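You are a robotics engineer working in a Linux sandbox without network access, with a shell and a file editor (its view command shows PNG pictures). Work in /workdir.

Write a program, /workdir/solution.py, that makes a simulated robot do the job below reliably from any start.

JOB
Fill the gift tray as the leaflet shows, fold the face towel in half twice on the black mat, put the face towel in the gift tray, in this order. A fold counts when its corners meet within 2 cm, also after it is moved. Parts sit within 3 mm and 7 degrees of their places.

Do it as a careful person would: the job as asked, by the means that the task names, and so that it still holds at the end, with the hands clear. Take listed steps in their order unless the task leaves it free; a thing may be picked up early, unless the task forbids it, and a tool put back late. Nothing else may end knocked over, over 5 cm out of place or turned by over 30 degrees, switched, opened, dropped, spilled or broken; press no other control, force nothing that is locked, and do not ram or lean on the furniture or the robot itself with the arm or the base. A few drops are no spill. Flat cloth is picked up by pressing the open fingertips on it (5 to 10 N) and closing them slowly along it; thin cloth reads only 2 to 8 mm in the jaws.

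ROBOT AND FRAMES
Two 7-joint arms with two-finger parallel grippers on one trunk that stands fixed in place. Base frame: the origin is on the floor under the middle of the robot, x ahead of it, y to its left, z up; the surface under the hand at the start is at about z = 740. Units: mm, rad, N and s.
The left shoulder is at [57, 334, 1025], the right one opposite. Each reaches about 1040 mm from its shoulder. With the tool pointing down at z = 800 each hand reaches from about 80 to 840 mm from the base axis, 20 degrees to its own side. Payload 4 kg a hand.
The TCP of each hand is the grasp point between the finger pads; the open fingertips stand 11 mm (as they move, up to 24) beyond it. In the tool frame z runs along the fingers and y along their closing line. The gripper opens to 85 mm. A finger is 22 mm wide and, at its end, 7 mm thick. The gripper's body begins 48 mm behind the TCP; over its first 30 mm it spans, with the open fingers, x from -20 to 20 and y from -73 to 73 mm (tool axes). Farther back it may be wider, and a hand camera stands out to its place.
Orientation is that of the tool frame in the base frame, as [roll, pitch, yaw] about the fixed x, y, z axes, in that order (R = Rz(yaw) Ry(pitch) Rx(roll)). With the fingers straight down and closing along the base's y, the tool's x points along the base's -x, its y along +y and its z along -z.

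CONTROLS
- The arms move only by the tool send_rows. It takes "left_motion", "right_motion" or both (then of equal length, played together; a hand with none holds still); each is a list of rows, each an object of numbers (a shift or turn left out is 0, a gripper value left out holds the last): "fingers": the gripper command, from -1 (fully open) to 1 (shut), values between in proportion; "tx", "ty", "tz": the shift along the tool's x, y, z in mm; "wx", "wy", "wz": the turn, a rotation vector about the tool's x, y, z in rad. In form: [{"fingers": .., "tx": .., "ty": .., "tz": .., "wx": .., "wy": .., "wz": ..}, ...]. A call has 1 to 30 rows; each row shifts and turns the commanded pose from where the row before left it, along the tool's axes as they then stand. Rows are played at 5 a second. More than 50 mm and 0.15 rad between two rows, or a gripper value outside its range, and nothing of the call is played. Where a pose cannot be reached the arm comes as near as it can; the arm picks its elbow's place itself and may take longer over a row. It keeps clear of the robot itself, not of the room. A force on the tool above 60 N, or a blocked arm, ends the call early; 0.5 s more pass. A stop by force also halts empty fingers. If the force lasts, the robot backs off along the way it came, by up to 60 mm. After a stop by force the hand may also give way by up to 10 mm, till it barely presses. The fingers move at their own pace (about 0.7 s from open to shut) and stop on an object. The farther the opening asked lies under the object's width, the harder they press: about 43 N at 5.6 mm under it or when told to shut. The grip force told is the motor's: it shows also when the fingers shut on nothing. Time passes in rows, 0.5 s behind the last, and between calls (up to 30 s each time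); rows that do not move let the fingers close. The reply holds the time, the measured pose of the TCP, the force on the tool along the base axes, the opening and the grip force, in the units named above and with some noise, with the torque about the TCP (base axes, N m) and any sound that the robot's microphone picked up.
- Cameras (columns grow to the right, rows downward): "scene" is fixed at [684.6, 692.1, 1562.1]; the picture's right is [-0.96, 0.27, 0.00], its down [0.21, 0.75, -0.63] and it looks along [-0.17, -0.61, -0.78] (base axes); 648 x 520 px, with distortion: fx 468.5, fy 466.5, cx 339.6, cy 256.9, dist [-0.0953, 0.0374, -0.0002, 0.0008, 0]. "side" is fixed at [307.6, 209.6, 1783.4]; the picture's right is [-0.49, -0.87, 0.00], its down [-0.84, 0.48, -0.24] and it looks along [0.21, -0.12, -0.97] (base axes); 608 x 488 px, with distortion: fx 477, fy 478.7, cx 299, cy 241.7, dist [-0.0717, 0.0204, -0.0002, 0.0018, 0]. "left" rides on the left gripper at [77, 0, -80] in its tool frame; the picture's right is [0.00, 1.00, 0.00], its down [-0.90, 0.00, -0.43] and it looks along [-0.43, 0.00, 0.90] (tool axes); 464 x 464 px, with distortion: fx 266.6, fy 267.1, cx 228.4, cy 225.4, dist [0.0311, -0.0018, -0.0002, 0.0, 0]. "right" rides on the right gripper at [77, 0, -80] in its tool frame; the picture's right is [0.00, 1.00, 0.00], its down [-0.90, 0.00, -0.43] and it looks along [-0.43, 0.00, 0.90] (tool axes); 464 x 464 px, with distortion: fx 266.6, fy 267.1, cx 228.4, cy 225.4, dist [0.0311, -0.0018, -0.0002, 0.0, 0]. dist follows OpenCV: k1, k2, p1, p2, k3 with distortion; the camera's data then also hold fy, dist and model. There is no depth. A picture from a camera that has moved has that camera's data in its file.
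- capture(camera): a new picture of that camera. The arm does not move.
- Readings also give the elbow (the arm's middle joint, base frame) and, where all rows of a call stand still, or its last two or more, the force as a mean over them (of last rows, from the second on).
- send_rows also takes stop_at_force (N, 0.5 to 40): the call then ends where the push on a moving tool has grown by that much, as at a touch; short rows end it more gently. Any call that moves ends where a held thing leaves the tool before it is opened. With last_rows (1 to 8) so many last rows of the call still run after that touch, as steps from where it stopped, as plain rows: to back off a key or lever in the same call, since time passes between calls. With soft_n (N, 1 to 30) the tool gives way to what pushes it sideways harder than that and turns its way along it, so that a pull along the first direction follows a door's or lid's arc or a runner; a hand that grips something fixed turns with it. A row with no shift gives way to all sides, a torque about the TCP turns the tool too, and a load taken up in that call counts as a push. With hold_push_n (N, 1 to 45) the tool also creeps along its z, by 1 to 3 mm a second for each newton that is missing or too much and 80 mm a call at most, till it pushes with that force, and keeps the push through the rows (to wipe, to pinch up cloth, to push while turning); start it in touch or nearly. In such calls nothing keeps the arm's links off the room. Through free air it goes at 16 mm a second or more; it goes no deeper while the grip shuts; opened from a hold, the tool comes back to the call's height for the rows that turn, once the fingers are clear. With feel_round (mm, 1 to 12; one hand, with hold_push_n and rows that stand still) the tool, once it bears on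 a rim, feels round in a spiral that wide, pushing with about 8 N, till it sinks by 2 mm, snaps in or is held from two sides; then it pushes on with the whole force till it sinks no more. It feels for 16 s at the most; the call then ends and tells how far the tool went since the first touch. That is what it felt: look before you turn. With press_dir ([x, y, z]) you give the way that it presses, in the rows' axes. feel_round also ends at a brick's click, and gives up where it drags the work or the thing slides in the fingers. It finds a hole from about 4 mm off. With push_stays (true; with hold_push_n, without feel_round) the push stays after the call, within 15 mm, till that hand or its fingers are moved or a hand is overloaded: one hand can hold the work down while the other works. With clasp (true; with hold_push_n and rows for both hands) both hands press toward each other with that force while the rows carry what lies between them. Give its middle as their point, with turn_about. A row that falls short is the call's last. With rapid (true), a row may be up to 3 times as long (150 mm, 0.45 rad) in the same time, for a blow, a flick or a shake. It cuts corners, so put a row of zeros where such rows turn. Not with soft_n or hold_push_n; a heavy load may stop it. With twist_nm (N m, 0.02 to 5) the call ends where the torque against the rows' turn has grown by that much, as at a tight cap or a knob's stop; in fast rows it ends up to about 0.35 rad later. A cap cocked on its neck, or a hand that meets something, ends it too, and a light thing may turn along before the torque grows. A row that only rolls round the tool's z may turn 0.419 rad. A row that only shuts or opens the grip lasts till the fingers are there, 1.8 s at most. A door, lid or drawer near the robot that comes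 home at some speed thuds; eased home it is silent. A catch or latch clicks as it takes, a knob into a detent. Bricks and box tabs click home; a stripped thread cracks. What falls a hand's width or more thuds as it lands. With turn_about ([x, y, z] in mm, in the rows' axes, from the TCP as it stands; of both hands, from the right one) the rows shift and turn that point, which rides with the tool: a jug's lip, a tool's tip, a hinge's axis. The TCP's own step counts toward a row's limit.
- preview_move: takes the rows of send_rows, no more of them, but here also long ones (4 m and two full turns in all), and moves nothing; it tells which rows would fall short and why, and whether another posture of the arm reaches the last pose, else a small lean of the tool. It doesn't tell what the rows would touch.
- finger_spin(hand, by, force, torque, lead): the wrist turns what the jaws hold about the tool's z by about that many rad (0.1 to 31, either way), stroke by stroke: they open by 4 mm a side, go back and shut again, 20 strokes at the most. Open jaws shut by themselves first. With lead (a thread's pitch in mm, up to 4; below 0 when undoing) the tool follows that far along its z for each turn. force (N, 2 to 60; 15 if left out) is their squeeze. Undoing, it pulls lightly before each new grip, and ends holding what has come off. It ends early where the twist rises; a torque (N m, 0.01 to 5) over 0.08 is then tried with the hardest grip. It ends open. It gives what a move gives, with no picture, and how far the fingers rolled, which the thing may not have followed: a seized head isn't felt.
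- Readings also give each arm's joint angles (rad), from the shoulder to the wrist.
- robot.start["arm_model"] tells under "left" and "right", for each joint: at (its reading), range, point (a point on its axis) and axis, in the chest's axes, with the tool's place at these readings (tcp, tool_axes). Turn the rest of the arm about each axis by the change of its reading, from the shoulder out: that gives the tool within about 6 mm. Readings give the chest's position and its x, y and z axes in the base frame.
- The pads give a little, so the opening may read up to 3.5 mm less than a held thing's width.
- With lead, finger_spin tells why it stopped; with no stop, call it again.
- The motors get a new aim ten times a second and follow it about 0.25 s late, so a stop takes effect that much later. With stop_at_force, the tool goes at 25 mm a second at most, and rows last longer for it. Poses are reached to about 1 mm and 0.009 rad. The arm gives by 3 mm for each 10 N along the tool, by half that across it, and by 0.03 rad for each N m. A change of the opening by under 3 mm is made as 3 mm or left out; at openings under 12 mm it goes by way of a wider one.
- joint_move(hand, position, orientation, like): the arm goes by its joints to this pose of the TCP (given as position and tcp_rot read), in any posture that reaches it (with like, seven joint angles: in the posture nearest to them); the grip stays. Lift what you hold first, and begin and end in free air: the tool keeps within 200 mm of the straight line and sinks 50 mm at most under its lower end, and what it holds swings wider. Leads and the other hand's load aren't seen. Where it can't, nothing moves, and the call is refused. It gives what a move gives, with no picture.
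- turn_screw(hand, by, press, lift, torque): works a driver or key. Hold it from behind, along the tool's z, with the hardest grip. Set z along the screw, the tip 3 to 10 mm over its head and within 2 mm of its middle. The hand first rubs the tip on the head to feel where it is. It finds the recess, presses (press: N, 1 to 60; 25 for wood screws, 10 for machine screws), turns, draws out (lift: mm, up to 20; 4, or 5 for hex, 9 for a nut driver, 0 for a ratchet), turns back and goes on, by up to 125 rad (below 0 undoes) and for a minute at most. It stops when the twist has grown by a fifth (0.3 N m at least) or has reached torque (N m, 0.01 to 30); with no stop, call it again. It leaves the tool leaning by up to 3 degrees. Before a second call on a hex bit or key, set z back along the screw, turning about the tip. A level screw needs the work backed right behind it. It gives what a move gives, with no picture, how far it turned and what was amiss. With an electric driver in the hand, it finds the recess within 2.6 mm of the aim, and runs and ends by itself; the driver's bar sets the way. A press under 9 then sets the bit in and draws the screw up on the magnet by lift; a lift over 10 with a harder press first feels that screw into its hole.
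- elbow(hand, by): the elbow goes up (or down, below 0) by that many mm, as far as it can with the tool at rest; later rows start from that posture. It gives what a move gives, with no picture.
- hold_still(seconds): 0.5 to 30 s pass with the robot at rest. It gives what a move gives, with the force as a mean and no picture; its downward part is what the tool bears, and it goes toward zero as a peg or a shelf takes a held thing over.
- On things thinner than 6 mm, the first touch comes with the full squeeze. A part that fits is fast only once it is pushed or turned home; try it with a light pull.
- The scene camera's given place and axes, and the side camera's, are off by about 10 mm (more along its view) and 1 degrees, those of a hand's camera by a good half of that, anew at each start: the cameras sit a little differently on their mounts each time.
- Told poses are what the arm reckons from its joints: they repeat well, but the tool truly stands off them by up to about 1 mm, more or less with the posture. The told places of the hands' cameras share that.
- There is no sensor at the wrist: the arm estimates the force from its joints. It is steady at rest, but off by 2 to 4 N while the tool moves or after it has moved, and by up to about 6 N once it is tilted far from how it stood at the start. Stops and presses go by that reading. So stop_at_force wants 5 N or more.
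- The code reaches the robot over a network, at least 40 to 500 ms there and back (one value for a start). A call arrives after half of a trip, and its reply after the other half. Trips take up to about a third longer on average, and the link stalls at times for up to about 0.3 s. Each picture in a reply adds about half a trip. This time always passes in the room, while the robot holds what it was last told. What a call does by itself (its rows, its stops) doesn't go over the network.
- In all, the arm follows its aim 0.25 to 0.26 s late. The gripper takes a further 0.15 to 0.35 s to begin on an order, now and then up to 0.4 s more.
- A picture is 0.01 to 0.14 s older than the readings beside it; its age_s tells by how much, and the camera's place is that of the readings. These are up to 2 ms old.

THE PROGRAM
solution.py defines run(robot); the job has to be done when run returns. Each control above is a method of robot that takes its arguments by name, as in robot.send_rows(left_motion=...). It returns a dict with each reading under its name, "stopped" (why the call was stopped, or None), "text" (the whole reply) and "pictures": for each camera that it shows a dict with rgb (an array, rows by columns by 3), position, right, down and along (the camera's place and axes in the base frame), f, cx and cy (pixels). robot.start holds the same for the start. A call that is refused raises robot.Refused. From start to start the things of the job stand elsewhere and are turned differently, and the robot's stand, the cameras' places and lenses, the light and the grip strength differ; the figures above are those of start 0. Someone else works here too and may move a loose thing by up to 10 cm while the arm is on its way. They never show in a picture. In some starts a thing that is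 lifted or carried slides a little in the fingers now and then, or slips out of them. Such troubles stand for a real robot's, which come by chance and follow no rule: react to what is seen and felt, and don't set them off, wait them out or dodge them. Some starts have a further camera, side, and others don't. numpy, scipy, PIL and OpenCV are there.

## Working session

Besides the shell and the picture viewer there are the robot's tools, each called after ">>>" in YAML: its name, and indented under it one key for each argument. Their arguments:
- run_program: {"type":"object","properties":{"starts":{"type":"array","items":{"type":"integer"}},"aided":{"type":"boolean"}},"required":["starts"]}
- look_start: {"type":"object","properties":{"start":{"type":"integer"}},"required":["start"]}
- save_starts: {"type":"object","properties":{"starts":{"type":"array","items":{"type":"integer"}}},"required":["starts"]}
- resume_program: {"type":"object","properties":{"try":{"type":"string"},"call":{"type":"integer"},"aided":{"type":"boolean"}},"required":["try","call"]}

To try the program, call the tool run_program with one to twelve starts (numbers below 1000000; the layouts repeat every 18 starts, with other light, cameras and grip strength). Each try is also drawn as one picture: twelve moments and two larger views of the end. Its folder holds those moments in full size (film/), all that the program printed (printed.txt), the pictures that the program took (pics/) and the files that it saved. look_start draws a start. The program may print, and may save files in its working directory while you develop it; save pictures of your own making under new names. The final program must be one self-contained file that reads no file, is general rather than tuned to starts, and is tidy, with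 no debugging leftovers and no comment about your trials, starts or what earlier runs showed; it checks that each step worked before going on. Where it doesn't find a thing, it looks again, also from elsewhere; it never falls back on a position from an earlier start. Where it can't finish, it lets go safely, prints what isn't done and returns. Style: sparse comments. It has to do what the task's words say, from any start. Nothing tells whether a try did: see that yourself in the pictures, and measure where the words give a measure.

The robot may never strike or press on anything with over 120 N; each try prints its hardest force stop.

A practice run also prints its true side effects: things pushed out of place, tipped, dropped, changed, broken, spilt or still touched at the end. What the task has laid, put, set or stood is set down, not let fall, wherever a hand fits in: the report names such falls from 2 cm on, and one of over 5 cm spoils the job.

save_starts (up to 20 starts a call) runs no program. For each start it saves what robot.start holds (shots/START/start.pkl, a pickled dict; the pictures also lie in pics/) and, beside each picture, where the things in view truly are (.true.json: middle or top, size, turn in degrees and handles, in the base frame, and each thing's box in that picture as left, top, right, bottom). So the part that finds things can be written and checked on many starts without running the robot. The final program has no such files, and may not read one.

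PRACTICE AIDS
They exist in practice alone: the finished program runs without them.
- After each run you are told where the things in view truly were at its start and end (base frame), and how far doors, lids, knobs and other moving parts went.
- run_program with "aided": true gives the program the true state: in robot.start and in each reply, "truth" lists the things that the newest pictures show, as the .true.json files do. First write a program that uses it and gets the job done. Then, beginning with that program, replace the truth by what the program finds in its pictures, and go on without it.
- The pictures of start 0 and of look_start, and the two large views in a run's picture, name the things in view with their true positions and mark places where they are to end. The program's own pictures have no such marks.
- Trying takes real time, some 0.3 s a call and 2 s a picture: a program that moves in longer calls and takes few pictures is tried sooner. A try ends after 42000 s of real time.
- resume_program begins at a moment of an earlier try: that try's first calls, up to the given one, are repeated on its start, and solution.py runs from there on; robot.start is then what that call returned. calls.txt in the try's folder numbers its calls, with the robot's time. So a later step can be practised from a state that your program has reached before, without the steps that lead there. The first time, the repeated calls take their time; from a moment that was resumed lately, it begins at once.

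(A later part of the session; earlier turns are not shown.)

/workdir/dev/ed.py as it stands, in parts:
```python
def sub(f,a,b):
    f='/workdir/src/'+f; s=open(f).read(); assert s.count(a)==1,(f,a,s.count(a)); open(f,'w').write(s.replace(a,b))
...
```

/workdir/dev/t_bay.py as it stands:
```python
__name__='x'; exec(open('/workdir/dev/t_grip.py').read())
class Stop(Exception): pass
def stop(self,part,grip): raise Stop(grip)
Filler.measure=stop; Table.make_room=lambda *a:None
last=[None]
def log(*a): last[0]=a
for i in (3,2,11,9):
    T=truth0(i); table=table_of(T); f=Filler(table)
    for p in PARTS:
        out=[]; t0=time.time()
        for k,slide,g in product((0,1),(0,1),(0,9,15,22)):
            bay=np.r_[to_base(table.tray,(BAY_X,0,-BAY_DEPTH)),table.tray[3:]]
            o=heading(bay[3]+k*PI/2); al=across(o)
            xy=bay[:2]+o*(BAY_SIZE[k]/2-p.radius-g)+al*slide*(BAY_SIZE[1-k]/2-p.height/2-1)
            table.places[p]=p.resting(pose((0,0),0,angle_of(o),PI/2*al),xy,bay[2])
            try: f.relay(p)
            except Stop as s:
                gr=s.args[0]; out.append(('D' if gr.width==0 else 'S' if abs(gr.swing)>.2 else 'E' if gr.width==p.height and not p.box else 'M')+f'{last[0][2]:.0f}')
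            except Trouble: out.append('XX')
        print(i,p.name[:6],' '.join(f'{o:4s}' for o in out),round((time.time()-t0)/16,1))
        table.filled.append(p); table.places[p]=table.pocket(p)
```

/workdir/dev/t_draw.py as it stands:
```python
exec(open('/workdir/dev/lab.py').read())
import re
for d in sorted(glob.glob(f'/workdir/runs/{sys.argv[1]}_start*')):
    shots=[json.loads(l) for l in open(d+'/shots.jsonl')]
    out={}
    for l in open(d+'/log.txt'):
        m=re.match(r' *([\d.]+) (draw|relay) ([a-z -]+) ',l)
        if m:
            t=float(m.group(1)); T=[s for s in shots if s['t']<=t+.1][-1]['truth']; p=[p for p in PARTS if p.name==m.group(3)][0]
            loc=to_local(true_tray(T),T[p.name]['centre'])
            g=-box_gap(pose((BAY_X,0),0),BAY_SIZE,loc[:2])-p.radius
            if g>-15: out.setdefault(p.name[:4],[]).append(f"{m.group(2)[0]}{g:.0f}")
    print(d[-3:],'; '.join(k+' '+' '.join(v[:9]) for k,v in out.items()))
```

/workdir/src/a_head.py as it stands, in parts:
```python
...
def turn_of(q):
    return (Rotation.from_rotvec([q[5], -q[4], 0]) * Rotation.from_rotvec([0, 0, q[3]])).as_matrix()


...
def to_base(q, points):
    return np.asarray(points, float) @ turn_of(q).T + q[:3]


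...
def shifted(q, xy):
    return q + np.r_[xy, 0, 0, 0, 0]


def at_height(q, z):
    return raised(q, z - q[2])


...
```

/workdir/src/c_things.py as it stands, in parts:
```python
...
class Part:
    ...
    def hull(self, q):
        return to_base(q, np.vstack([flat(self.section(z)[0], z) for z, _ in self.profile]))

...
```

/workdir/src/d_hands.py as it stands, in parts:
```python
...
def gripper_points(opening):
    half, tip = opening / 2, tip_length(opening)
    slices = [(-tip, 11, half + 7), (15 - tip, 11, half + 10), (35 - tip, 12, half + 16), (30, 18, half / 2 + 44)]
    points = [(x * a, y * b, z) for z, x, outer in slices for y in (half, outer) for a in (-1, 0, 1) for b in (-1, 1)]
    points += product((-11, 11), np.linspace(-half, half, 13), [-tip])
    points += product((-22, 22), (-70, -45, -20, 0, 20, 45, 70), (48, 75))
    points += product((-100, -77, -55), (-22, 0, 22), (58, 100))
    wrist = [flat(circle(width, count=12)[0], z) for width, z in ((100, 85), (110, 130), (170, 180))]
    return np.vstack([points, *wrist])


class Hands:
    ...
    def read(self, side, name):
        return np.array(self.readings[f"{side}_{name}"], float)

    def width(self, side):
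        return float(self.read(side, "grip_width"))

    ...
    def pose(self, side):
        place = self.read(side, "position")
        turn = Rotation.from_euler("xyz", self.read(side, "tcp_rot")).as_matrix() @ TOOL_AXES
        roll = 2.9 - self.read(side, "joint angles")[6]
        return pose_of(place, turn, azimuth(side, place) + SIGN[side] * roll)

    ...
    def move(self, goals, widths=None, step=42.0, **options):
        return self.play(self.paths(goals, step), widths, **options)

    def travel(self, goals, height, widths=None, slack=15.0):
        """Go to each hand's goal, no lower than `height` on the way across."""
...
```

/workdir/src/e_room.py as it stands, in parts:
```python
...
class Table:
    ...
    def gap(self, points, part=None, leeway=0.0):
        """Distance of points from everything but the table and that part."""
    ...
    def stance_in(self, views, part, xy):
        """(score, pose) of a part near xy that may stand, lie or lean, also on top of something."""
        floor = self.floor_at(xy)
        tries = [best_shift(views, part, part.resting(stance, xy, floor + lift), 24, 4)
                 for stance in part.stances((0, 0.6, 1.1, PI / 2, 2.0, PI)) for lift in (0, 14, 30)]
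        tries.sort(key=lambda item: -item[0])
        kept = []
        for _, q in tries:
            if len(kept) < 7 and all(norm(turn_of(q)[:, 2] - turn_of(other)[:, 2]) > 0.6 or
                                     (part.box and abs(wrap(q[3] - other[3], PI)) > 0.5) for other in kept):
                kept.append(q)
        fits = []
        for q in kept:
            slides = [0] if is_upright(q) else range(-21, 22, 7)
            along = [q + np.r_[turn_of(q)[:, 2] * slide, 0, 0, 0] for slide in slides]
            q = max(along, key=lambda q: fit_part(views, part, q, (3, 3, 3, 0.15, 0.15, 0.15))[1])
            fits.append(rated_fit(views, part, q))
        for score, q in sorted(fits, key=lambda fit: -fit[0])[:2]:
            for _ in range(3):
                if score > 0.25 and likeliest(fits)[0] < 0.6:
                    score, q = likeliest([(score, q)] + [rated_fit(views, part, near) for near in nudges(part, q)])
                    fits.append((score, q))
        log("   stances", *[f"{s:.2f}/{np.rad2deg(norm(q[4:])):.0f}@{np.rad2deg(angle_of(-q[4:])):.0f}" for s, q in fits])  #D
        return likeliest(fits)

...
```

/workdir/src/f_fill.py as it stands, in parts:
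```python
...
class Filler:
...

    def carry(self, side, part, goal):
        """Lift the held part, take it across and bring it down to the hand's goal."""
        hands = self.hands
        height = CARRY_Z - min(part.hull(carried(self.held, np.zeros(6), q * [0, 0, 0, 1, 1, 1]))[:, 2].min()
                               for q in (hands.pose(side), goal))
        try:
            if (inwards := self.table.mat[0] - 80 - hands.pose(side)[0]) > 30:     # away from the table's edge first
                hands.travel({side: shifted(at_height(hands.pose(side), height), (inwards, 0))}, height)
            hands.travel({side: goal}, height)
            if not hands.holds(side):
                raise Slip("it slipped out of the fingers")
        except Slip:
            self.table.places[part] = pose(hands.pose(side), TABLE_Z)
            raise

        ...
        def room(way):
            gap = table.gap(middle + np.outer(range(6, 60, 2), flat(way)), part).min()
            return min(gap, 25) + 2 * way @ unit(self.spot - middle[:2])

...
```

>>> run_program:
  starts: [148,150,153,159,164,183]
  aided: true

```text
start 148: the program ran to its end; ended at 1141 s after 497 calls; force stops 0; side effects: none; picture: runs/046_start148/film.png
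truly, at the start (base frame, mm): gift tray middle [593.0, -261.0, 755.0], turned 86.0 degrees; face cream jar middle [730.0, 394.0, 762.0], turned -72.0 degrees; serum bottle middle [526.0, 377.0, 784.0], turned -140.0 degrees; wrapped soap middle [460.0, 387.0, 765.0], turned -97.0 degrees; lip balm middle [574.0, 370.0, 773.0], turned 128.0 degrees; roll-on perfume middle [619.0, 382.0, 780.0], turned -17.0 degrees; face towel middle [605.0, 156.0, 762.0], its own corners [[529.0, 155.0, 745.0], [593.0, 57.0, 747.0], [725.0, 237.0, 745.0], [512.0, 150.0, 764.0]], 30% lying open; black mat top [575.0, 130.0, 742.0], turned 90.0 degrees; gift tray top [625.0, -263.0, 745.0], turned -94.0 degrees; saddle hook middle [506.0, 535.0, 771.0], turned -90.0 degrees; yellow nail polish middle [506.0, -405.0, 774.0], turned -90.0 degrees; blue nail polish middle [572.0, -405.0, 774.0], turned -90.0 degrees; lipstick cap middle [440.0, -405.0, 760.0], turned 90.0 degrees; beige foundation bottle middle [638.0, -405.0, 776.0], turned -90.0 degrees; saddle hook middle [506.0, 580.0, 771.0], turned -90.0 degrees; cream foundation bottle middle [704.0, -405.0, 776.0], turned -90.0 degrees
truly, at the end (base frame, mm): gift tray middle [581.0, -246.0, 755.0], turned 89.0 degrees; face cream jar middle [462.0, -310.0, 774.0], turned -132.0 degrees; serum bottle middle [465.0, -169.0, 796.0], turned -141.0 degrees; wrapped soap middle [464.0, -235.0, 777.0], turned -91.0 degrees; lip balm middle [463.0, -267.0, 785.0], turned 167.0 degrees; roll-on perfume middle [464.0, -203.0, 792.0], turned -57.0 degrees; face towel middle [605.0, 156.0, 762.0], its own corners [[529.0, 155.0, 745.0], [593.0, 57.0, 747.0], [725.0, 237.0, 745.0], [512.0, 150.0, 764.0]], 30% lying open; black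 mat top [575.0, 130.0, 742.0], turned 90.0 degrees; gift tray top [613.0, -246.0, 745.0], turned -91.0 degrees; yellow nail polish middle [506.0, -405.0, 774.0], turned -90.0 degrees; blue nail polish middle [572.0, -405.0, 774.0], turned -90.0 degrees; lipstick cap middle [440.0, -405.0, 760.0], turned 90.0 degrees; beige foundation bottle middle [638.0, -405.0, 776.0], turned -90.0 degrees; lipstick cap middle [506.0, -470.0, 760.0], turned 90.0 degrees; teal nail polish middle [572.0, -470.0, 774.0], turned -90.0 degrees; lipstick cap middle [440.0, -470.0, 760.0], turned 90.0 degrees
lip balm: laid down for practice
lip balm: it slipped out of the fingers
roll-on perfume: laid down for practice
serum bottle: laid down for practice
Stopped: dev stop. Not done: fold the face towel twice and put it in the gift tray; see that the gifts still sit in their pockets.

start 150: the program ran to its end; ended at 1149 s after 521 calls; force stops 0; side effects: none; picture: runs/046_start150/film.png
truly, at the start (base frame, mm): gift tray middle [542.0, -226.0, 756.0], turned 79.0 degrees; face cream jar middle [562.0, 367.0, 762.0], turned -72.0 degrees; serum bottle middle [465.0, 363.0, 784.0], turned 45.0 degrees; wrapped soap middle [412.0, 354.0, 765.0], turned -11.0 degrees; lip balm middle [620.0, 310.0, 773.0], turned -19.0 degrees; roll-on perfume middle [675.0, 378.0, 780.0], turned -180.0 degrees; face towel middle [520.0, 81.0, 761.0], its own corners [[448.0, 63.0, 745.0], [521.0, -24.0, 748.0], [649.0, 167.0, 746.0], [408.0, 129.0, 762.0]], 35% lying open; black mat top [525.0, 80.0, 742.0], turned 90.0 degrees; gift tray top [574.0, -232.0, 746.0], turned -101.0 degrees; blue nail polish middle [522.0, -455.0, 774.0], turned -90.0 degrees; beige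 foundation bottle middle [588.0, -455.0, 776.0], turned -90.0 degrees; yellow nail polish middle [456.0, -455.0, 774.0], turned -90.0 degrees; saddle hook middle [456.0, 485.0, 771.0], turned -90.0 degrees; cream foundation bottle middle [654.0, -455.0, 776.0], turned -90.0 degrees; lipstick cap middle [390.0, -455.0, 760.0], turned 90.0 degrees; rack post middle [605.0, 505.0, 818.0], turned 90.0 degrees
truly, at the end (base frame, mm): gift tray middle [542.0, -226.0, 756.0], turned 79.0 degrees; face cream jar middle [414.0, -270.0, 774.0], turned -158.0 degrees; serum bottle middle [465.0, 363.0, 784.0], turned 45.0 degrees; wrapped soap middle [412.0, 354.0, 765.0], turned -11.0 degrees; lip balm middle [667.0, -295.0, 755.0], turned -164.0 degrees; roll-on perfume middle [675.0, 378.0, 780.0], turned -180.0 degrees; face towel middle [520.0, 81.0, 761.0], its own corners [[448.0, 63.0, 745.0], [521.0, -24.0, 748.0], [649.0, 167.0, 746.0], [408.0, 129.0, 762.0]], 35% lying open; black mat top [525.0, 80.0, 742.0], turned 90.0 degrees; gift tray top [574.0, -232.0, 746.0], turned -101.0 degrees; cream foundation bottle middle [654.0, -455.0, 776.0], turned -90.0 degrees; beige foundation bottle middle [588.0, -455.0, 776.0], turned -90.0 degrees; blue nail polish middle [522.0, -455.0, 774.0], turned -90.0 degrees; brown foundation bottle middle [654.0, -520.0, 776.0], turned -90.0 degrees; green nail polish middle [588.0, -520.0, 774.0], turned -90.0 degrees; yellow nail polish middle [456.0, -455.0, 774.0], turned -90.0 degrees; teal nail polish middle [522.0, -520.0, 774.0], turned -90.0 degrees
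lip balm: laid down for practice
Stopped: the lip balm does not come to sit in its pocket. Not done: fill the gift tray; fold the face towel twice and put it in the gift tray; see that the gifts still sit in their pockets.

start 153: the program ran to its end; ended at 539 s after 286 calls; force stops 0; side effects: gt soap on the floor; picture: runs/046_start153/film.png
truly, at the start (base frame, mm): gift tray middle [443.0, -302.0, 755.0], turned 87.0 degrees; face cream jar middle [435.0, 269.0, 762.0], turned 122.0 degrees; serum bottle middle [241.0, 321.0, 784.0], turned -170.0 degrees; wrapped soap middle [234.0, 43.0, 765.0], turned -174.0 degrees; lip balm middle [339.0, 305.0, 773.0], turned -172.0 degrees; roll-on perfume middle [586.0, 323.0, 780.0], turned -89.0 degrees; face towel middle [431.0, 105.0, 762.0], its own corners [[367.0, 90.0, 745.0], [440.0, 3.0, 748.0], [531.0, 211.0, 746.0], [350.0, 79.0, 782.0]], 30% lying open; black mat top [425.0, 30.0, 742.0], turned 90.0 degrees; gift tray top [476.0, -303.0, 745.0], turned -93.0 degrees; gift tray leaflet middle [762.0, -69.0, 873.0], turned -86.0 degrees; beige foundation bottle middle [488.0, -505.0, 776.0], turned -90.0 degrees; cream foundation bottle middle [554.0, -505.0, 776.0], turned -90.0 degrees; blue nail polish middle [422.0, -505.0, 774.0], turned -90.0 degrees; saddle hook middle [356.0, 435.0, 771.0], turned -90.0 degrees; rack post middle [505.0, 455.0, 818.0], turned 90.0 degrees; yellow nail polish middle [356.0, -505.0, 774.0], turned -90.0 degrees
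truly, at the end (base frame, mm): gift tray middle [443.0, -302.0, 755.0], turned 87.0 degrees; face cream jar middle [322.0, -363.0, 774.0], turned 44.0 degrees; serum bottle middle [241.0, 321.0, 784.0], turned -170.0 degrees; wrapped soap middle [191.0, -6.0, 10.0], turned -11.0 degrees; lip balm middle [325.0, -318.0, 785.0], turned -10.0 degrees; roll-on perfume middle [586.0, 323.0, 780.0], turned -89.0 degrees; face towel middle [431.0, 105.0, 762.0], its own corners [[367.0, 90.0, 745.0], [440.0, 3.0, 748.0], [531.0, 211.0, 746.0], [350.0, 79.0, 782.0]], 30% lying open; black mat top [425.0, 30.0, 742.0], turned 90.0 degrees; gift tray top [476.0, -303.0, 745.0], turned -93.0 degrees; saddle hook middle [356.0, 435.0, 771.0], turned -90.0 degrees; saddle hook middle [356.0, 480.0, 771.0], turned -90.0 degrees; rack post middle [505.0, 455.0, 818.0], turned 90.0 degrees; hook holder middle [377.0, 480.0, 760.0], turned -90.0 degrees; yellow nail polish middle [356.0, -505.0, 774.0], turned -90.0 degrees; blue nail polish middle [422.0, -505.0, 774.0], turned -90.0 degrees; lipstick cap middle [290.0, -505.0, 760.0], turned 90.0 degrees
lip balm: laid down for practice
wrapped soap: it slipped out of the fingers
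wrapped soap: it is not to be seen
wrapped soap: it is not to be seen
wrapped soap: it is not to be seen
Stopped: the wrapped soap does not come to sit in its pocket. Not done: fill the gift tray; fold the face towel twice and put it in the gift tray; see that the gifts still sit in their pockets.

start 159: the program ran to its end; ended at 1391 s after 591 calls; force stops 0; side effects: none; picture: runs/046_start159/film.png
truly, at the start (base frame, mm): gift tray middle [464.0, -341.0, 756.0], turned 143.0 degrees; face cream jar middle [728.0, 226.0, 762.0], turned 47.0 degrees; serum bottle middle [515.0, 223.0, 784.0], turned -65.0 degrees; wrapped soap middle [350.0, 236.0, 765.0], turned 15.0 degrees; lip balm middle [449.0, 215.0, 773.0], turned -22.0 degrees; roll-on perfume middle [665.0, 137.0, 780.0], turned -144.0 degrees; face towel middle [409.0, 46.0, 760.0], its own corners [[344.0, -9.0, 745.0], [453.0, -49.0, 748.0], [486.0, 183.0, 746.0], [285.0, 39.0, 758.0]], 35% lying open; black mat top [475.0, -20.0, 742.0], turned 90.0 degrees; gift tray top [484.0, -315.0, 746.0], turned -37.0 degrees; beige foundation bottle middle [538.0, -555.0, 776.0], turned -90.0 degrees; blue nail polish middle [472.0, -555.0, 774.0], turned -90.0 degrees; cream foundation bottle middle [604.0, -555.0, 776.0], turned -90.0 degrees; yellow nail polish middle [406.0, -555.0, 774.0], turned -90.0 degrees; rack post middle [555.0, 405.0, 818.0], turned 90.0 degrees; saddle hook middle [406.0, 385.0, 771.0], turned -90.0 degrees; green nail polish middle [538.0, -620.0, 774.0], turned -90.0 degrees
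truly, at the end (base frame, mm): gift tray middle [459.0, -349.0, 756.0], turned 142.0 degrees; face cream jar middle [440.0, -483.0, 774.0], turned -18.0 degrees; serum bottle middle [328.0, -397.0, 796.0], turned -32.0 degrees; wrapped soap middle [381.0, -438.0, 777.0], turned -38.0 degrees; lip balm middle [405.0, -456.0, 786.0], turned -78.0 degrees; roll-on perfume middle [356.0, -419.0, 792.0], turned 49.0 degrees; face towel middle [409.0, 46.0, 760.0], its own corners [[344.0, -9.0, 745.0], [453.0, -49.0, 748.0], [486.0, 183.0, 746.0], [285.0, 39.0, 758.0]], 35% lying open; black mat top [475.0, -20.0, 742.0], turned 90.0 degrees; gift tray top [479.0, -323.0, 747.0], turned -38.0 degrees; lipstick cap middle [340.0, -555.0, 760.0], turned 90.0 degrees; yellow nail polish middle [406.0, -555.0, 774.0], turned -90.0 degrees; blue nail polish middle [472.0, -555.0, 774.0], turned -90.0 degrees; lipstick cap middle [340.0, -620.0, 760.0], turned 90.0 degrees; lipstick cap middle [406.0, -620.0, 760.0], turned 90.0 degrees; teal nail polish middle [472.0, -620.0, 774.0], turned -90.0 degrees; beige foundation bottle middle [538.0, -555.0, 776.0], turned -90.0 degrees
face cream jar: the fingers did not close on it alone
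lip balm: laid down for practice
roll-on perfume: laid down for practice
serum bottle: laid down for practice
Stopped: dev stop. Not done: fold the face towel twice and put it in the gift tray; see that the gifts still sit in their pockets.

start 164: the program ran to its end; ended at 1625 s after 577 calls; force stops 0; side effects: none; picture: runs/046_start164/film.png
truly, at the start (base frame, mm): gift tray middle [440.0, -274.0, 757.0], turned -68.0 degrees; face cream jar middle [258.0, 226.0, 762.0], turned 107.0 degrees; serum bottle middle [610.0, 88.0, 784.0], turned 80.0 degrees; wrapped soap middle [486.0, 246.0, 765.0], turned -91.0 degrees; lip balm middle [695.0, 143.0, 773.0], turned -59.0 degrees; roll-on perfume middle [684.0, 216.0, 780.0], turned -34.0 degrees; face towel middle [419.0, 46.0, 761.0], its own corners [[342.0, 9.0, 745.0], [441.0, -55.0, 748.0], [524.0, 168.0, 746.0], [299.0, 73.0, 745.0]], 36% lying open; black mat top [425.0, -20.0, 742.0], turned 90.0 degrees; gift tray top [410.0, -286.0, 746.0], turned 112.0 degrees; rack post middle [505.0, 405.0, 818.0], turned 90.0 degrees; saddle hook middle [356.0, 385.0, 771.0], turned -90.0 degrees; rack post middle [505.0, 475.0, 818.0], turned 90.0 degrees; saddle hook middle [356.0, 430.0, 771.0], turned -90.0 degrees; gift tray leaflet middle [768.0, -112.0, 873.0], turned -94.0 degrees; hook holder middle [377.0, 430.0, 760.0], turned -90.0 degrees; beige foundation bottle middle [488.0, -555.0, 776.0], turned -90.0 degrees
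truly, at the end (base frame, mm): gift tray middle [433.0, -274.0, 757.0], turned -69.0 degrees; face cream jar middle [519.0, -170.0, 777.0], turned -142.0 degrees; serum bottle middle [570.0, -301.0, 797.0], turned 108.0 degrees; wrapped soap middle [547.0, -240.0, 779.0], turned 111.0 degrees; lip balm middle [535.0, -210.0, 788.0], turned -101.0 degrees; roll-on perfume middle [557.0, -269.0, 794.0], turned -60.0 degrees; face towel middle [419.0, 46.0, 761.0], its own corners [[342.0, 9.0, 745.0], [441.0, -55.0, 748.0], [524.0, 168.0, 746.0], [299.0, 73.0, 745.0]], 36% lying open; black mat top [425.0, -20.0, 742.0], turned 90.0 degrees; gift tray top [403.0, -286.0, 746.0], turned 111.0 degrees; gift tray leaflet middle [768.0, -112.0, 873.0], turned -94.0 degrees; saddle hook middle [356.0, 385.0, 771.0], turned -90.0 degrees; saddle hook middle [356.0, 430.0, 771.0], turned -90.0 degrees; rack post middle [505.0, 405.0, 818.0], turned 90.0 degrees; hook holder middle [377.0, 430.0, 760.0], turned -90.0 degrees; saddle hook middle [356.0, 475.0, 771.0], turned -90.0 degrees; rack post middle [505.0, 475.0, 818.0], turned 90.0 degrees
lip balm: laid down for practice
roll-on perfume: laid down for practice
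serum bottle: laid down for practice
Stopped: dev stop. Not done: fold the face towel twice and put it in the gift tray; see that the gifts still sit in their pockets.

start 183: the program ran to its end; ended at 1895 s after 744 calls; force stops 0; side effects: none; picture: runs/046_start183/film.png
truly, at the start (base frame, mm): gift tray middle [522.0, -100.0, 757.0], turned 176.0 degrees; face cream jar middle [550.0, 367.0, 762.0], turned 24.0 degrees; serum bottle middle [709.0, 163.0, 784.0], turned -111.0 degrees; wrapped soap middle [411.0, 393.0, 765.0], turned -135.0 degrees; lip balm middle [492.0, 439.0, 773.0], turned 109.0 degrees; roll-on perfume middle [660.0, 388.0, 780.0], turned -154.0 degrees; face towel middle [542.0, 227.0, 764.0], its own corners [[480.0, 208.0, 745.0], [559.0, 125.0, 747.0], [629.0, 344.0, 746.0], [463.0, 192.0, 790.0]], 30% lying open; black mat top [525.0, 130.0, 742.0], turned 90.0 degrees; gift tray top [524.0, -67.0, 747.0], turned -4.0 degrees; saddle hook middle [456.0, 535.0, 771.0], turned -90.0 degrees; rack post middle [605.0, 555.0, 818.0], turned 90.0 degrees; saddle hook middle [456.0, 580.0, 771.0], turned -90.0 degrees; hook holder middle [478.0, 580.0, 760.0], turned -90.0 degrees; saddle hook middle [456.0, 625.0, 771.0], turned -90.0 degrees; rack post middle [605.0, 625.0, 818.0], turned 90.0 degrees
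truly, at the end (base frame, mm): gift tray middle [497.0, -97.0, 757.0], turned -176.0 degrees; face cream jar middle [571.0, -211.0, 775.0], turned 43.0 degrees; serum bottle middle [429.0, -221.0, 796.0], turned 125.0 degrees; wrapped soap middle [495.0, -216.0, 777.0], turned -177.0 degrees; lip balm middle [527.0, -214.0, 786.0], turned -71.0 degrees; roll-on perfume middle [463.0, -218.0, 792.0], turned -101.0 degrees; face towel middle [542.0, 227.0, 764.0], its own corners [[480.0, 208.0, 745.0], [559.0, 125.0, 747.0], [629.0, 344.0, 746.0], [463.0, 192.0, 790.0]], 30% lying open; black mat top [525.0, 130.0, 742.0], turned 90.0 degrees; gift tray top [495.0, -65.0, 747.0], turned 4.0 degrees; blue nail polish middle [522.0, -405.0, 774.0], turned -90.0 degrees; yellow nail polish middle [456.0, -405.0, 774.0], turned -90.0 degrees; beige foundation bottle middle [588.0, -405.0, 776.0], turned -90.0 degrees; lipstick cap middle [390.0, -405.0, 760.0], turned 90.0 degrees; cream foundation bottle middle [654.0, -405.0, 776.0], turned -90.0 degrees; teal nail polish middle [522.0, -470.0, 774.0], turned -90.0 degrees; lipstick cap middle [456.0, -470.0, 760.0], turned 90.0 degrees
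lip balm: it slipped out of the fingers
roll-on perfume: laid down for practice
roll-on perfume: it slipped out of the fingers
serum bottle: it slipped out of the fingers
serum bottle: laid down for practice
serum bottle: it slipped out of the fingers
Stopped: dev stop. Not done: fold the face towel twice and put it in the gift tray; see that the gifts still sit in their pockets.
```

```bash
cd /workdir; python dev/t_draw.py 046; grep -n -A14 "TESTPUSH" runs/046_start150/log.txt | cut -c1-200 | head -24; grep -E "draw|touched|drawn" runs/046_start150/log.txt | sed -n 4,12p | cut -c1-200;  echo; grep -B12 -A2 "soap: it slipped" runs/046_start153/log.txt | cut -c1-220; 
```

```text
148 lip  r0; roll d6 d7 d12 r45; seru d0 d16 r33
150 lip  d0 d0 d0 d0 d0 d0 d0 d1 d1
153 lip  r0
159 lip  r0; roll r27; seru d3 d3 d4 d18 r34
164 lip  d-0 d4 d16 r32; roll d0 d0 d6 d14 r27; seru d2 r19
183 lip  r29; roll d1 d4 d4 d11 r30; seru d-0 d16 r31
41: 188.9 TESTPUSH [ 649.2  -289.6   916.1    -0.18   -0.      0.  ]
42- 188.9 PRINT lip balm: laid down for practice
43- 191.0 tray [ 541.39 -225.46  771.51    2.96    0.      0.01] 0.83 err [-0.6  0.5  0.5] 0.3
44- 191.0   sighting 0.62 [ 668.8  -296.27] err [-0.2 -1.3  1.4] tilt 91
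45- 202.3    stances 0.45/94@81 0.40/94@-112 0.34/63@178 0.24/61@45 0.33/65@-68 0.31/65@-24 0.27/61@131 0.49/89@80 0.72/89@79
46- 202.3 examine lip balm [ 668.8  -296.27] 0.72 [ 662.75 -326.71  755.05   -3.14   -0.28   -1.52] err [-0.2  0.9  1.8] tilt 91
47- 202.3    twins ['-0.064/89', '0.074/91']
48- 202.3 draw lip balm 10.06 [-0.98  0.18] -7 ('right', array([ 675.7 , -295.4 ,  789.16,   -0.18,    0.  ,    0.  ]))
49- 221.4 measure right lip balm 0.92 0.71 0.92 [ 675.33 -261.72  755.97   -0.37    0.3     1.57] err [0.1 0.7 1.1] tilt 91
50- 226.3    touched [-0.48 -0.06  5.81 -0.    0.   -0.  ] [ 1.4 -0.9  1. ]
51- 228.8    drawn [-31.78   5.94   4.01   0.    -0.    -0.  ] [ 1.9 -0.7 -1. ]
52- 232.8 tray [ 541.64 -225.67  771.51    2.96    0.      0.01] 0.84 err [-0.4  0.3  0.5] 0.3
53- 232.8   sighting 0.66 [ 668.08 -294.21] err [-0.9  0.8  0.4] tilt 91
54- 244.1    stances 0.52/89@71 0.66/93@-101 0.30/58@180 0.33/62@-46 0.23/58@-6 0.16/91@135 0.34/33@136
55- 244.1 examine lip balm [ 668.08 -294.21] 0.66 [ 675.16 -261.66  757.11    5.89    0.32    1.59] err [-0.4  0.9  0.5] tilt 91
 244.1 draw lip balm 5.86 [-0.98  0.2 ] -7 ('right', array([ 675.5 , -295.49,  789.72,   -0.2 ,    0.  ,    0.  ]))
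 267.8    touched [ 0.1   0.19  3.75  0.   -0.   -0.  ] [ 0.9 -0.8  0.6]
 270.2    drawn [-31.4    6.39   1.65   0.     0.     0.  ] [2.3 0.2 0.8]
 285.4 draw lip balm 21.97 [-0.98  0.18] -7 ('right', array([ 675.69, -295.4 ,  789.39,   -0.19,    0.  ,    0.  ]))
 305.4    touched [-0.09 -0.44  4.27 -0.   -0.   -0.  ] [0.8 0.2 1.2]
 307.9    drawn [-31.89   5.56   2.77  -0.    -0.    -0.  ] [ 0.3  0.9 -0.8]
 323.1 draw lip balm 28.14 [-0.98  0.18] -7 ('right', array([ 675.67, -295.39,  788.46,   -0.18,    0.  ,    0.  ]))
 347.1    touched [-0.12  0.07  5.06 -0.   -0.   -0.  ] [2.5 0.4 0.4]
 349.6    drawn [-32.02   5.57   2.76  -0.    -0.    -0.  ] [-1.4  1.8 -1.1]

 353.6 tray [ 442.7 -301.2  770.     3.1    0.    -0. ] 0.8 err [-0.3  0.8 -0. ] 0.5
 359.5    in [-0.24  0.42 -0.29 -0.    0.   -0.01] [-1.2  0.6  1.3]
 363.2 tray [ 442.78 -301.15  769.99    3.1     0.     -0.  ] 0.83 err [-0.2  0.8 -0. ] 0.5
 363.2    sits 0.57 0.0 err [-0.9 -0.3  0.6] tilt 0
 366.8 tray [ 442.61 -301.52  770.      3.1     0.     -0.  ] 0.85 err [-0.4  0.5 -0. ] 0.4
 366.8 spot wrapped soap 0.85 [235.55  43.63 740.     1.57   0.     0.  ] err [1.6 0.6 0. ] tilt 0 dyaw -6.0
 366.8 spot roll-on perfume 0.6 [589.16 324.04 740.     0.     0.     0.  ] err [ 3.2  1.  -0.2] tilt 0
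 366.8 spot serum bottle 0.52 [239.92 320.12 740.     0.     0.     0.  ] err [-1.1 -0.9 -1. ] tilt 0
 376.8 measure right wrapped soap 0.98 0.57 0.98 [233.93  43.35 740.     1.7   -0.    -0.  ] err [-0.1  0.3 -0. ] tilt 0 dyaw 1.5
 385.8    took 50.5 20.8
 387.5 STOP stopped in row 6 (right hand): the held thing left the tool; the commanded pose is now the measured one
 387.5 TEXT heard: thud, thud, thud
 387.5 PRINT wrapped soap: it slipped out of the fingers
 391.6 tray [ 442.44 -301.57  770.      3.1     0.     -0.  ] 0.88 err [-0.6  0.4 -0. ] 0.4
 399.9   sighting -0.02 [713.39  40.43] err [522.4  46.4 755. ] tilt 90 dyaw 33.5
```

```bash
cd /workdir && grep -B5 -A10 "close on it alone" runs/046_start159/log.txt | cut -c1-200; grep -E "draw|touched|drawn" runs/046_start164/log.txt | sed -n 1,18p | cut -c1-150; grep -h "took" runs/04[3-6]*/log.txt | awk '{printf "%d\n", $3+0.5}' | sort -n | uniq -c | awk '{printf "%s:%s ", $2,$1}'
```

```text
  28.9 spot serum bottle 0.67 [520.77 223.21 740.     0.     0.     0.  ] err [ 5.8  0.2 -1. ] tilt 0
  28.9 relay face cream jar 57.01 ('left', array([730.23, 227.18, 781.57,   4.97,   0.05,  -0.19]), 0.0)
  42.8 measure left face cream jar 0.97 0.71 0.98 [728.22 226.04 740.     0.    -0.    -0.  ] err [ 0.2  0.  -0.5] tilt 0
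  42.8    preview every row is in reach
  52.0    took 0.0 33.2
  53.6 PRINT face cream jar: the fingers did not close on it alone
  64.9 tray [ 464.98 -342.11  771.5     4.06    0.      0.01] 0.85 err [ 1.  -1.1  0.5] -0.1
  64.9   sighting 0.78 [766.56 284.24] err [-0.4  1.2 -0.5] tilt 0
  76.4    stances 0.33/69@68 0.71/29@169 0.36/66@-157 0.65/30@27 0.63/35@-106 0.59/29@-46 0.59/51@110
  76.4 examine face cream jar [766.56 284.24] 0.71 [785.05 279.62 746.11   4.32   0.49  -0.09] err [ 8.  -1.5  3. ] tilt 0
  76.4 relay face cream jar 103.93 ('left', array([776.99, 281.16, 774.82,   2.95,  -0.  ,   0.  ]), np.float64(0.4986179298015591))
  94.2 measure left face cream jar 0.94 0.55 0.95 [782.4  281.67 746.74   4.32   0.43  -0.02] err [ 6.4 -0.9  4.3] tilt 0
  94.2    preview every row is in reach
 102.5    took 42.2 42.3
 109.7    down [-0.5  -0.12  6.69 -0.    0.   -0.  ]
 117.0 tray [ 464.95 -342.01  771.5     4.06    0.      0.01] 0.89 err [ 1.  -1.   0.5] -0.1
 240.7 draw lip balm 91.59 [-0.93 -0.36] 5 ('left', array([ 492.4 , -205.4 ,  789.93,    0.36,    0.  ,    0.  ]))
 278.2    touched [ 0.19 -0.64  2.23  0.    0.01  0.  ] [0.  1.5 1.7]
 280.0    drawn [-6.51 -2.84  2.03  0.    0.01  0.  ] [1.7 2.5 2.2]
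 300.4 draw lip balm 50.71 [-0.93 -0.37] 3 ('right', array([ 490.34, -206.  ,  791.37,   -2.76,    0.  ,    0.  ]))
 328.3    touched [ 0.37 -0.64 -2.76  0.01 -0.    0.01] [ 3.3 -1.5  2.8]
 330.2    drawn [-10.43  -4.44  -2.66   0.01   0.     0.01] [ 2.9 -0.3  4.9]
 352.0 draw lip balm -37.22 [-0.93 -0.36] -7 ('left', array([ 488.26, -206.91,  789.37,    3.51,    0.  ,    0.  ]))
 380.7    touched [ 0.44 -0.21 -0.65 -0.    0.    0.  ] [ 1.1 -0.1  0.4]
 383.5    drawn [-29.86 -11.51  -0.95  -0.     0.     0.  ] [1.  1.  3.3]
 765.3 draw roll-on perfume 37.8 [0.93 0.35] -7 ('right', array([ 284.77, -281.94,  792.16,   -2.78,   -0.09,   -0.02]))
 798.6    touched [ 0.45  0.47  5.65 -0.   -0.01  0.  ] [0.9 0.  0.2]
 801.3    drawn [30.85 11.47  3.65 -0.   -0.01  0.  ] [ 1.1 -1.2 -0.4]
 822.5 draw roll-on perfume 73.17 [0.94 0.35] 3 ('right', array([ 293.59, -278.58,  793.1 ,   -2.78,   -0.06,   -0.01]))
 857.0    touched [-0.29  0.33  3.33  0.01 -0.01  0.  ] [1.9 1.6 0.7]
 859.0    drawn [11.31  3.63  2.83  0.   -0.    0.  ] [2.8 0.  4.8]
 880.2 draw roll-on perfume 34.43 [0.93 0.36] -1 ('right', array([ 295.4 , -278.43,  792.77,   -2.78,   -0.05,   -0.01]))
 905.9    touched [ 0.42  0.87 -0.26 -0.01 -0.01 -0.  ] [ 2.4  1.  -0.6]
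 908.3    drawn [18.72  7.07 -0.76 -0.01 -0.01 -0.  ] [1.6 0.4 3.3]
0:26 18:97 20:13 22:87 27:9 28:92 41:1 42:45 43:52 50:40 51:17 67:3 
```

```bash
cd /workdir && sed -n '/^PARTS/,$p' src/c_things.py
```

```text
PARTS = (
    Part("face cream jar", ((0, 21), (32, 21), (33, 21.5), (43, 21.4)), (255, 320, 0.15), (32, 44), 0,
         25, 66.7, (42.8,)),
    Part("lip balm", ((0, 8.9), (66.3, 8.9)), (335, 373, 0.25), (48, 67), 0.3,
         33, 22.4, (18.7,), label=((10, 0.5), (21, -1), (45, 1), (56, -0.5))),
    Part("wrapped soap", ((0, 25), (50, 25)), (85, 155, 0.12), (0, 50), 0,
         27, -8.45, (51.1, 21.6), box=(50, 20), label=((20, -4), (29, 8), (38.5, -4))),
    Part("roll-on perfume", ((0, 11), (56, 11), (57, 10.6), (79.5, 10.6)), (214, 250, 0.22), (44, 56), 0.2,
         38, -39.8, (22.8,)),
    Part("serum bottle", ((0, 14), (49, 14), (57, 9), (70, 8.7), (71, 5.5), (86, 5)), (8, 44, 0.45), (42, 70), 0.1,
         28, -74.65, (28.8,)),
)


def match_scores(views, part, q, shifts):
    """How well the part's colour fits at q moved by each of the shifts; NaN where no view shows it."""
    points, normals, coloured = part.skin()
    turn = turn_of(q)
    total, weights = np.zeros(len(shifts)), np.zeros(len(shifts))
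    for view in views:
        placed = to_base(q, points)
        facing = np.maximum(np.sum(normals @ turn.T * unit(view.eye - placed), 1) - 0.1, 0)
        shown = facing > 0
        if not view.sees(placed[shown]).any():
            continue
        rim, _, outward = part.silhouette(view, q)
        around = to_base(q, rim + 4.5 * outward)[::2]
        uv = view.project(np.vstack([placed[shown], around]) + flat(shifts)[:, None])
        tint, clear = sample(view.tint(*part.tint), uv), sample(view.clear, uv)
        count, inner = shown.sum(), facing[shown] * coloured[shown]
        bare = facing[shown] * (coloured[shown] == 0)
        mean = [np.sum(tint[:, span] * clear[:, span] * w, 1) / (np.sum(clear[:, span] * w, 1) + least)
                for span, w, least in ((np.s_[:count], inner, 1), (np.s_[:count], bare, 10), (np.s_[count:], 1, 1))]
        weight = band(clear[:, :count].mean(1), 0.7, 9, 0.4) * inner.sum() ** 2 / norm(view.eye - q[:3])
        total += weight * (mean[0] - 0.4 * mean[1] - 1.2 * mean[2])
        weights += weight
    return np.where(weights > 0, total / np.maximum(weights, 1e-9), np.nan)


def label_score(views, part, q):
    """How well the print on a part agrees with this pose."""
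    total, weights = 0.0, 0.1
    for view, (z, lightness) in product(views, part.label):
        xy, normals = part.section(z)
        points = to_base(q, flat(xy, z))
        facing = np.maximum(normals @ unit(to_local(q, view.eye))[:2] - 0.1, 0) * view.sees(part.middle(q))
        total += lightness * facing @ np.log(sample(view.rgb[..., 1], view.project(points)) + 0.1)
        weights += facing.sum() / len(part.label)
    return total / weights


def best_shift(views, part, q, reach, step):
    steps = np.arange(-reach, reach + 0.1, step)
    shifts = np.array(list(product(steps, steps)))
    scores = np.nan_to_num(match_scores(views, part, q, shifts), nan=-1)
    return scores.max(), q + np.r_[shifts[scores.argmax()], 0, 0, 0, 0]


def blob_places(views, part):
    """Rough places of the patches of a part's colour that are about its size."""
    places = []
    for view in views:
        mask = ((view.tint(*part.tint) > 0.4) & (view.clear > 0)).astype(np.uint8)
        _, _, stats, centres = cv2.connectedComponentsWithStats(
            cv2.morphologyEx(mask, cv2.MORPH_CLOSE, np.ones((3, 3))))
        for area, centre in zip(stats[1:, cv2.CC_STAT_AREA], centres[1:]):
            place = view.on_plane(centre, TABLE_Z + np.mean(part.coloured))[0]
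            size = area * ((place - view.eye) @ view.axes[2] / view.lens[0, 0]) ** 2
            if area > 3 and 0.015 < size / (2 * part.radius * part.height) < 2.2:
                places.append((size, place[:2]))
    kept = []
    for _, xy in sorted(places, key=lambda item: -item[0]):
        if all(norm(xy - other) > 12 for other in kept):
            kept.append(xy)
    return kept


def is_upright(q):
    return norm(q[4:]) < 0.2


def fit_part(views, part, q, spread=None, rims_only=False):
    """The pose refined by the part's edges, and the share of them that is seen."""
    def outline(view, at):
        points, tangents, outward = part.silhouette(view, at)
        used = (tangents[:, 2] == 0) & (points[:, 2] > 0) | (not rims_only)
        yield view.rgb, points[used], tangents[used], outward[used]

    if spread is None:
        spread = (5, 5, 0.01, 0.2, 1e-4, 1e-4) if is_upright(q) else (5, 5, 4, 0.15, 0.15, 0.15)
    return fit_outline(views, outline, q, np.multiply(spread, (1, 1, 1, 1 if part.box else 1e-4, 1, 1)), (4, 2.5, 2))


def rated_fit(views, part, q):
    """(score, pose) of a part that may be turned in any way, fitted from q."""
    for _ in range(2):
        q, share = fit_part(views, part, q, (5, 5, 5, 0.2, 0.2, 0.2))
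    return (best_shift(views, part, q, 0, 1)[0] + 2 * share) / 3, q


def nudges(part, q):
    """Poses near q: slid along the part, lifted, and turned about its middle."""
    middle, axis = np.r_[part.middle(q), 0, 0, 0], turn_of(q)[:, 2]
    for sense in (1, -1):
        for change in (np.r_[8 * axis, 0, 0, 0], (0, 0, 5, 0, 0, 0), (0, 0, 0, 0.2, 0, 0),
                       np.r_[0, 0, 0, 0, 0.25 * unit(axis[:2])]):
            yield carried(q, middle, middle + np.multiply(change, sense))


def find_mat(views):
    grid = Grid((150, -450), (950, 550), 5)
    val, seen = grid.plan(views, lambda view: view.val / np.percentile(view.val[view.clear > 0], 85), MAT_Z)
    sat, _ = grid.plan(views, lambda view: view.sat, MAT_Z)
    likeness = np.clip((0.6 - val) / 0.12, -1, 1) * seen * (sat < 0.25)
    score, xy, yaw = find_rectangle(grid, likeness.astype(np.float32), MAT_SIZE, np.arange(-0.3, 0.31, 0.05))
    return pose(xy, MAT_Z, yaw) if score > 0.4 else None


def mat_outline(view, q):
    points, normals = rectangle(MAT_SIZE, step=8)
    bare = np.max([sample(view.sat, view.project(to_base(q, flat(points + normals * out)))) for out in (-12, 12)], 0)
    points, normals = points[bare < 0.2], normals[bare < 0.2]
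    yield view.val, flat(points), flat(across(normals)), flat(normals)


def tray_top(mat, tray):
    """The height of the tray's top, which is a little more where it stands partly on the mat."""
    rim = to_base(tray, flat(rectangle(TRAY_SIZE, step=20)[0]))[:, :2]
    return TABLE_Z + TRAY_HEIGHT + 1.5 * (box_gap(mat, MAT_SIZE, rim) < 0).any()


def tray_contour(view, q):
    """Where the tray's wood ends in a view: at the top of its far sides and the foot of its near ones."""
    points, normals = rectangle(TRAY_SIZE, step=10)
    near = np.sum((points - to_local(q, view.eye)[:2]) * normals, 1) < 0
    yield view.rgb[..., 2] - view.rgb[..., 0], flat(points, -TRAY_HEIGHT * near), flat(across(normals)), flat(normals)


def tray_outline(filled):
    """The tray's edges for fit_outline, without the pockets of the parts in `filled`."""
    def outline(view, q):
        yield from tray_contour(view, q)
        points, normals = rectangle(BAY_SIZE, (BAY_X, 0), step=10)
        far = np.sum((points - to_local(q, view.eye)[:2]) * normals, 1) > 10
        shapes = [(points[far], normals[far])]
        for part in PARTS:
            centre = (POCKET_X, part.pocket_y)
            if part not in filled:
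                shapes.append(rectangle(part.pocket, centre, step=4) if part.box else circle(part.pocket[0], centre))
        for points, normals in shapes:
            yield view.val, flat(points), flat(across(normals)), flat(normals)

    return outline


def find_tray(views, filled):
    grid = Grid((150, -750), (950, 300), 4)
    top = TABLE_Z + TRAY_HEIGHT
    wood, seen = grid.plan(views, lambda view: view.tint(20, 70, 0.17, 0.2) * band(view.sat, -9, 0.62, 0.1), top - 8)
    score, xy, yaw = find_rectangle(grid, ((2 * wood - 1) * seen).astype(np.float32), TRAY_SIZE,
                                    np.arange(0, PI, 0.05))
    if score < 0.5:
        return None
    fits = [fit_outline(views, tray_outline(filled), pose(xy, top + 1, yaw + flip),
                        (10, 10, 3, 0.05, 0.003, 0.003), (8, 5, 3, 2)) for flip in (0, PI)]
    return max(fits, key=lambda fit: fit[1])[0]
```

```bash
cd /workdir && cat > /tmp/e.py <<'EOF'
exec(open('/workdir/dev/ed.py').read())
sub('d_hands.py','''    points = [(x * a, y * b, z) for z, x, outer in slices for y in (half, outer) for a in (-1, 0, 1) for b in (-1, 1)]
''','''    points = [(x, y, z) for z, wide, outer in slices
              for x, y in product(np.linspace(-wide, wide, 7), (-outer, -half, half, outer))]
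''')
sub('e_room.py','turn_of(other)[:, 2]) > 0.6 or','turn_of(other)[:, 2]) > 0.55 or')
sub('f_fill.py','''            if (inwards := self.table.mat[0] - 80 - hands.pose(side)[0]) > 30:     # away from the table's edge first
                hands.travel({side: shifted(at_height(hands.pose(side), height), (inwards, 0))}, height)
            hands.travel''','''            self.leave_edge(side, part, height)
            hands.travel''')
sub('f_fill.py','''    def carry(self, side, part, goal):
''','''    def leave_edge(self, side, part, height):
        """Lift a part that was taken near the table's edge away from that, as soon as there is room."""
        here = self.hands.pose(side)
        clear = np.r_[self.table.mat[0] - 80, at_height(here, height)[1:]]
        points = np.vstack([part.hull(self.held), gripper_points(self.hands.width(side))])
        if clear[0] > here[0] + 30 and here[2] < height:
            for z in np.linspace(here[2] + 8, height, 8):
                way = np.linspace(at_height(here, z), clear, 12)
                if min(self.table.gap(to_base(q, points), part).min() for q in way[1:]) > 10:
                    break
            self.hands.move({side: [way[0], clear]})

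    def carry(self, side, part, goal):
''')
EOF
python /tmp/e.py && dev/mk.sh && timeout 500 python dev/t_bay.py | head -5; dev/mk.sh dev/x_bay.py; ls dev
```

```text
3 face c E77  E72  E71  E71  M132 M127 M127 S97  E77  E71  E70  E70  M132 M128 M128 S97  0.5
3 lip ba E103 E81  E75  E72  D82  D7   D-35 S97  E102 E80  E75  E72  D82  D7   D-35 S100 0.2
3 wrappe S97  S96  S96  S96  D-40 D-42 D-42 S99  S99  S96  S95  S97  D-39 D-48 D-48 S99  0.5
3 roll-o D64  D-10 D-41 M121 D64  D-10 D-41 S100 D64  D-10 D-41 S108 D64  D-10 D-41 S100 0.1
3 serum  D-16 D-32 D-45 M123 D-16 D-32 D-45 S97  D-16 D-32 D-45 S104 D-16 D-32 D-45 S100 0.2
base.py
car.py
cyc.py
debug.py
ed.py
exp.py
folds.py
lab.py
mk.sh
sheet.py
state.py
state2.py
summ.py
t_at.py
t_bay.py
t_bot.py
t_cal.py
t_cal2.py
t_close.py
t_col.py
t_cr.py
t_crop.py
t_draw.py
t_drop.py
t_e.py
t_ear.py
t_fin.py
t_find.py
t_flip.py
t_ft.py
t_grip.py
t_h.py
t_hang.py
t_hue.py
t_kink.py
t_lab.py
t_last.py
t_lay.py
t_lb.py
t_mat.py
t_mock.py
t_ov.py
t_raw.py
t_s.py
t_s58.py
t_see.py
t_seg.py
t_side.py
t_spot.py
t_st.py
t_stack.py
t_stack2.py
t_tail.py
t_top.py
t_tr2.py
t_tray.py
t_tw.py
t_unroll.py
t_wb.py
t_wr.py
t_zoom.py
vis.py
x_bay.py
x_c2.py
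x_c3.py
x_carry.py
x_cycle.py
x_drop.py
x_fill.py
x_flip.py
x_nofold.py
x_pinch.py
x_state.py
x_t1.py
x_t2.py
x_t3.py
x_t4.py
x_t5.py
```

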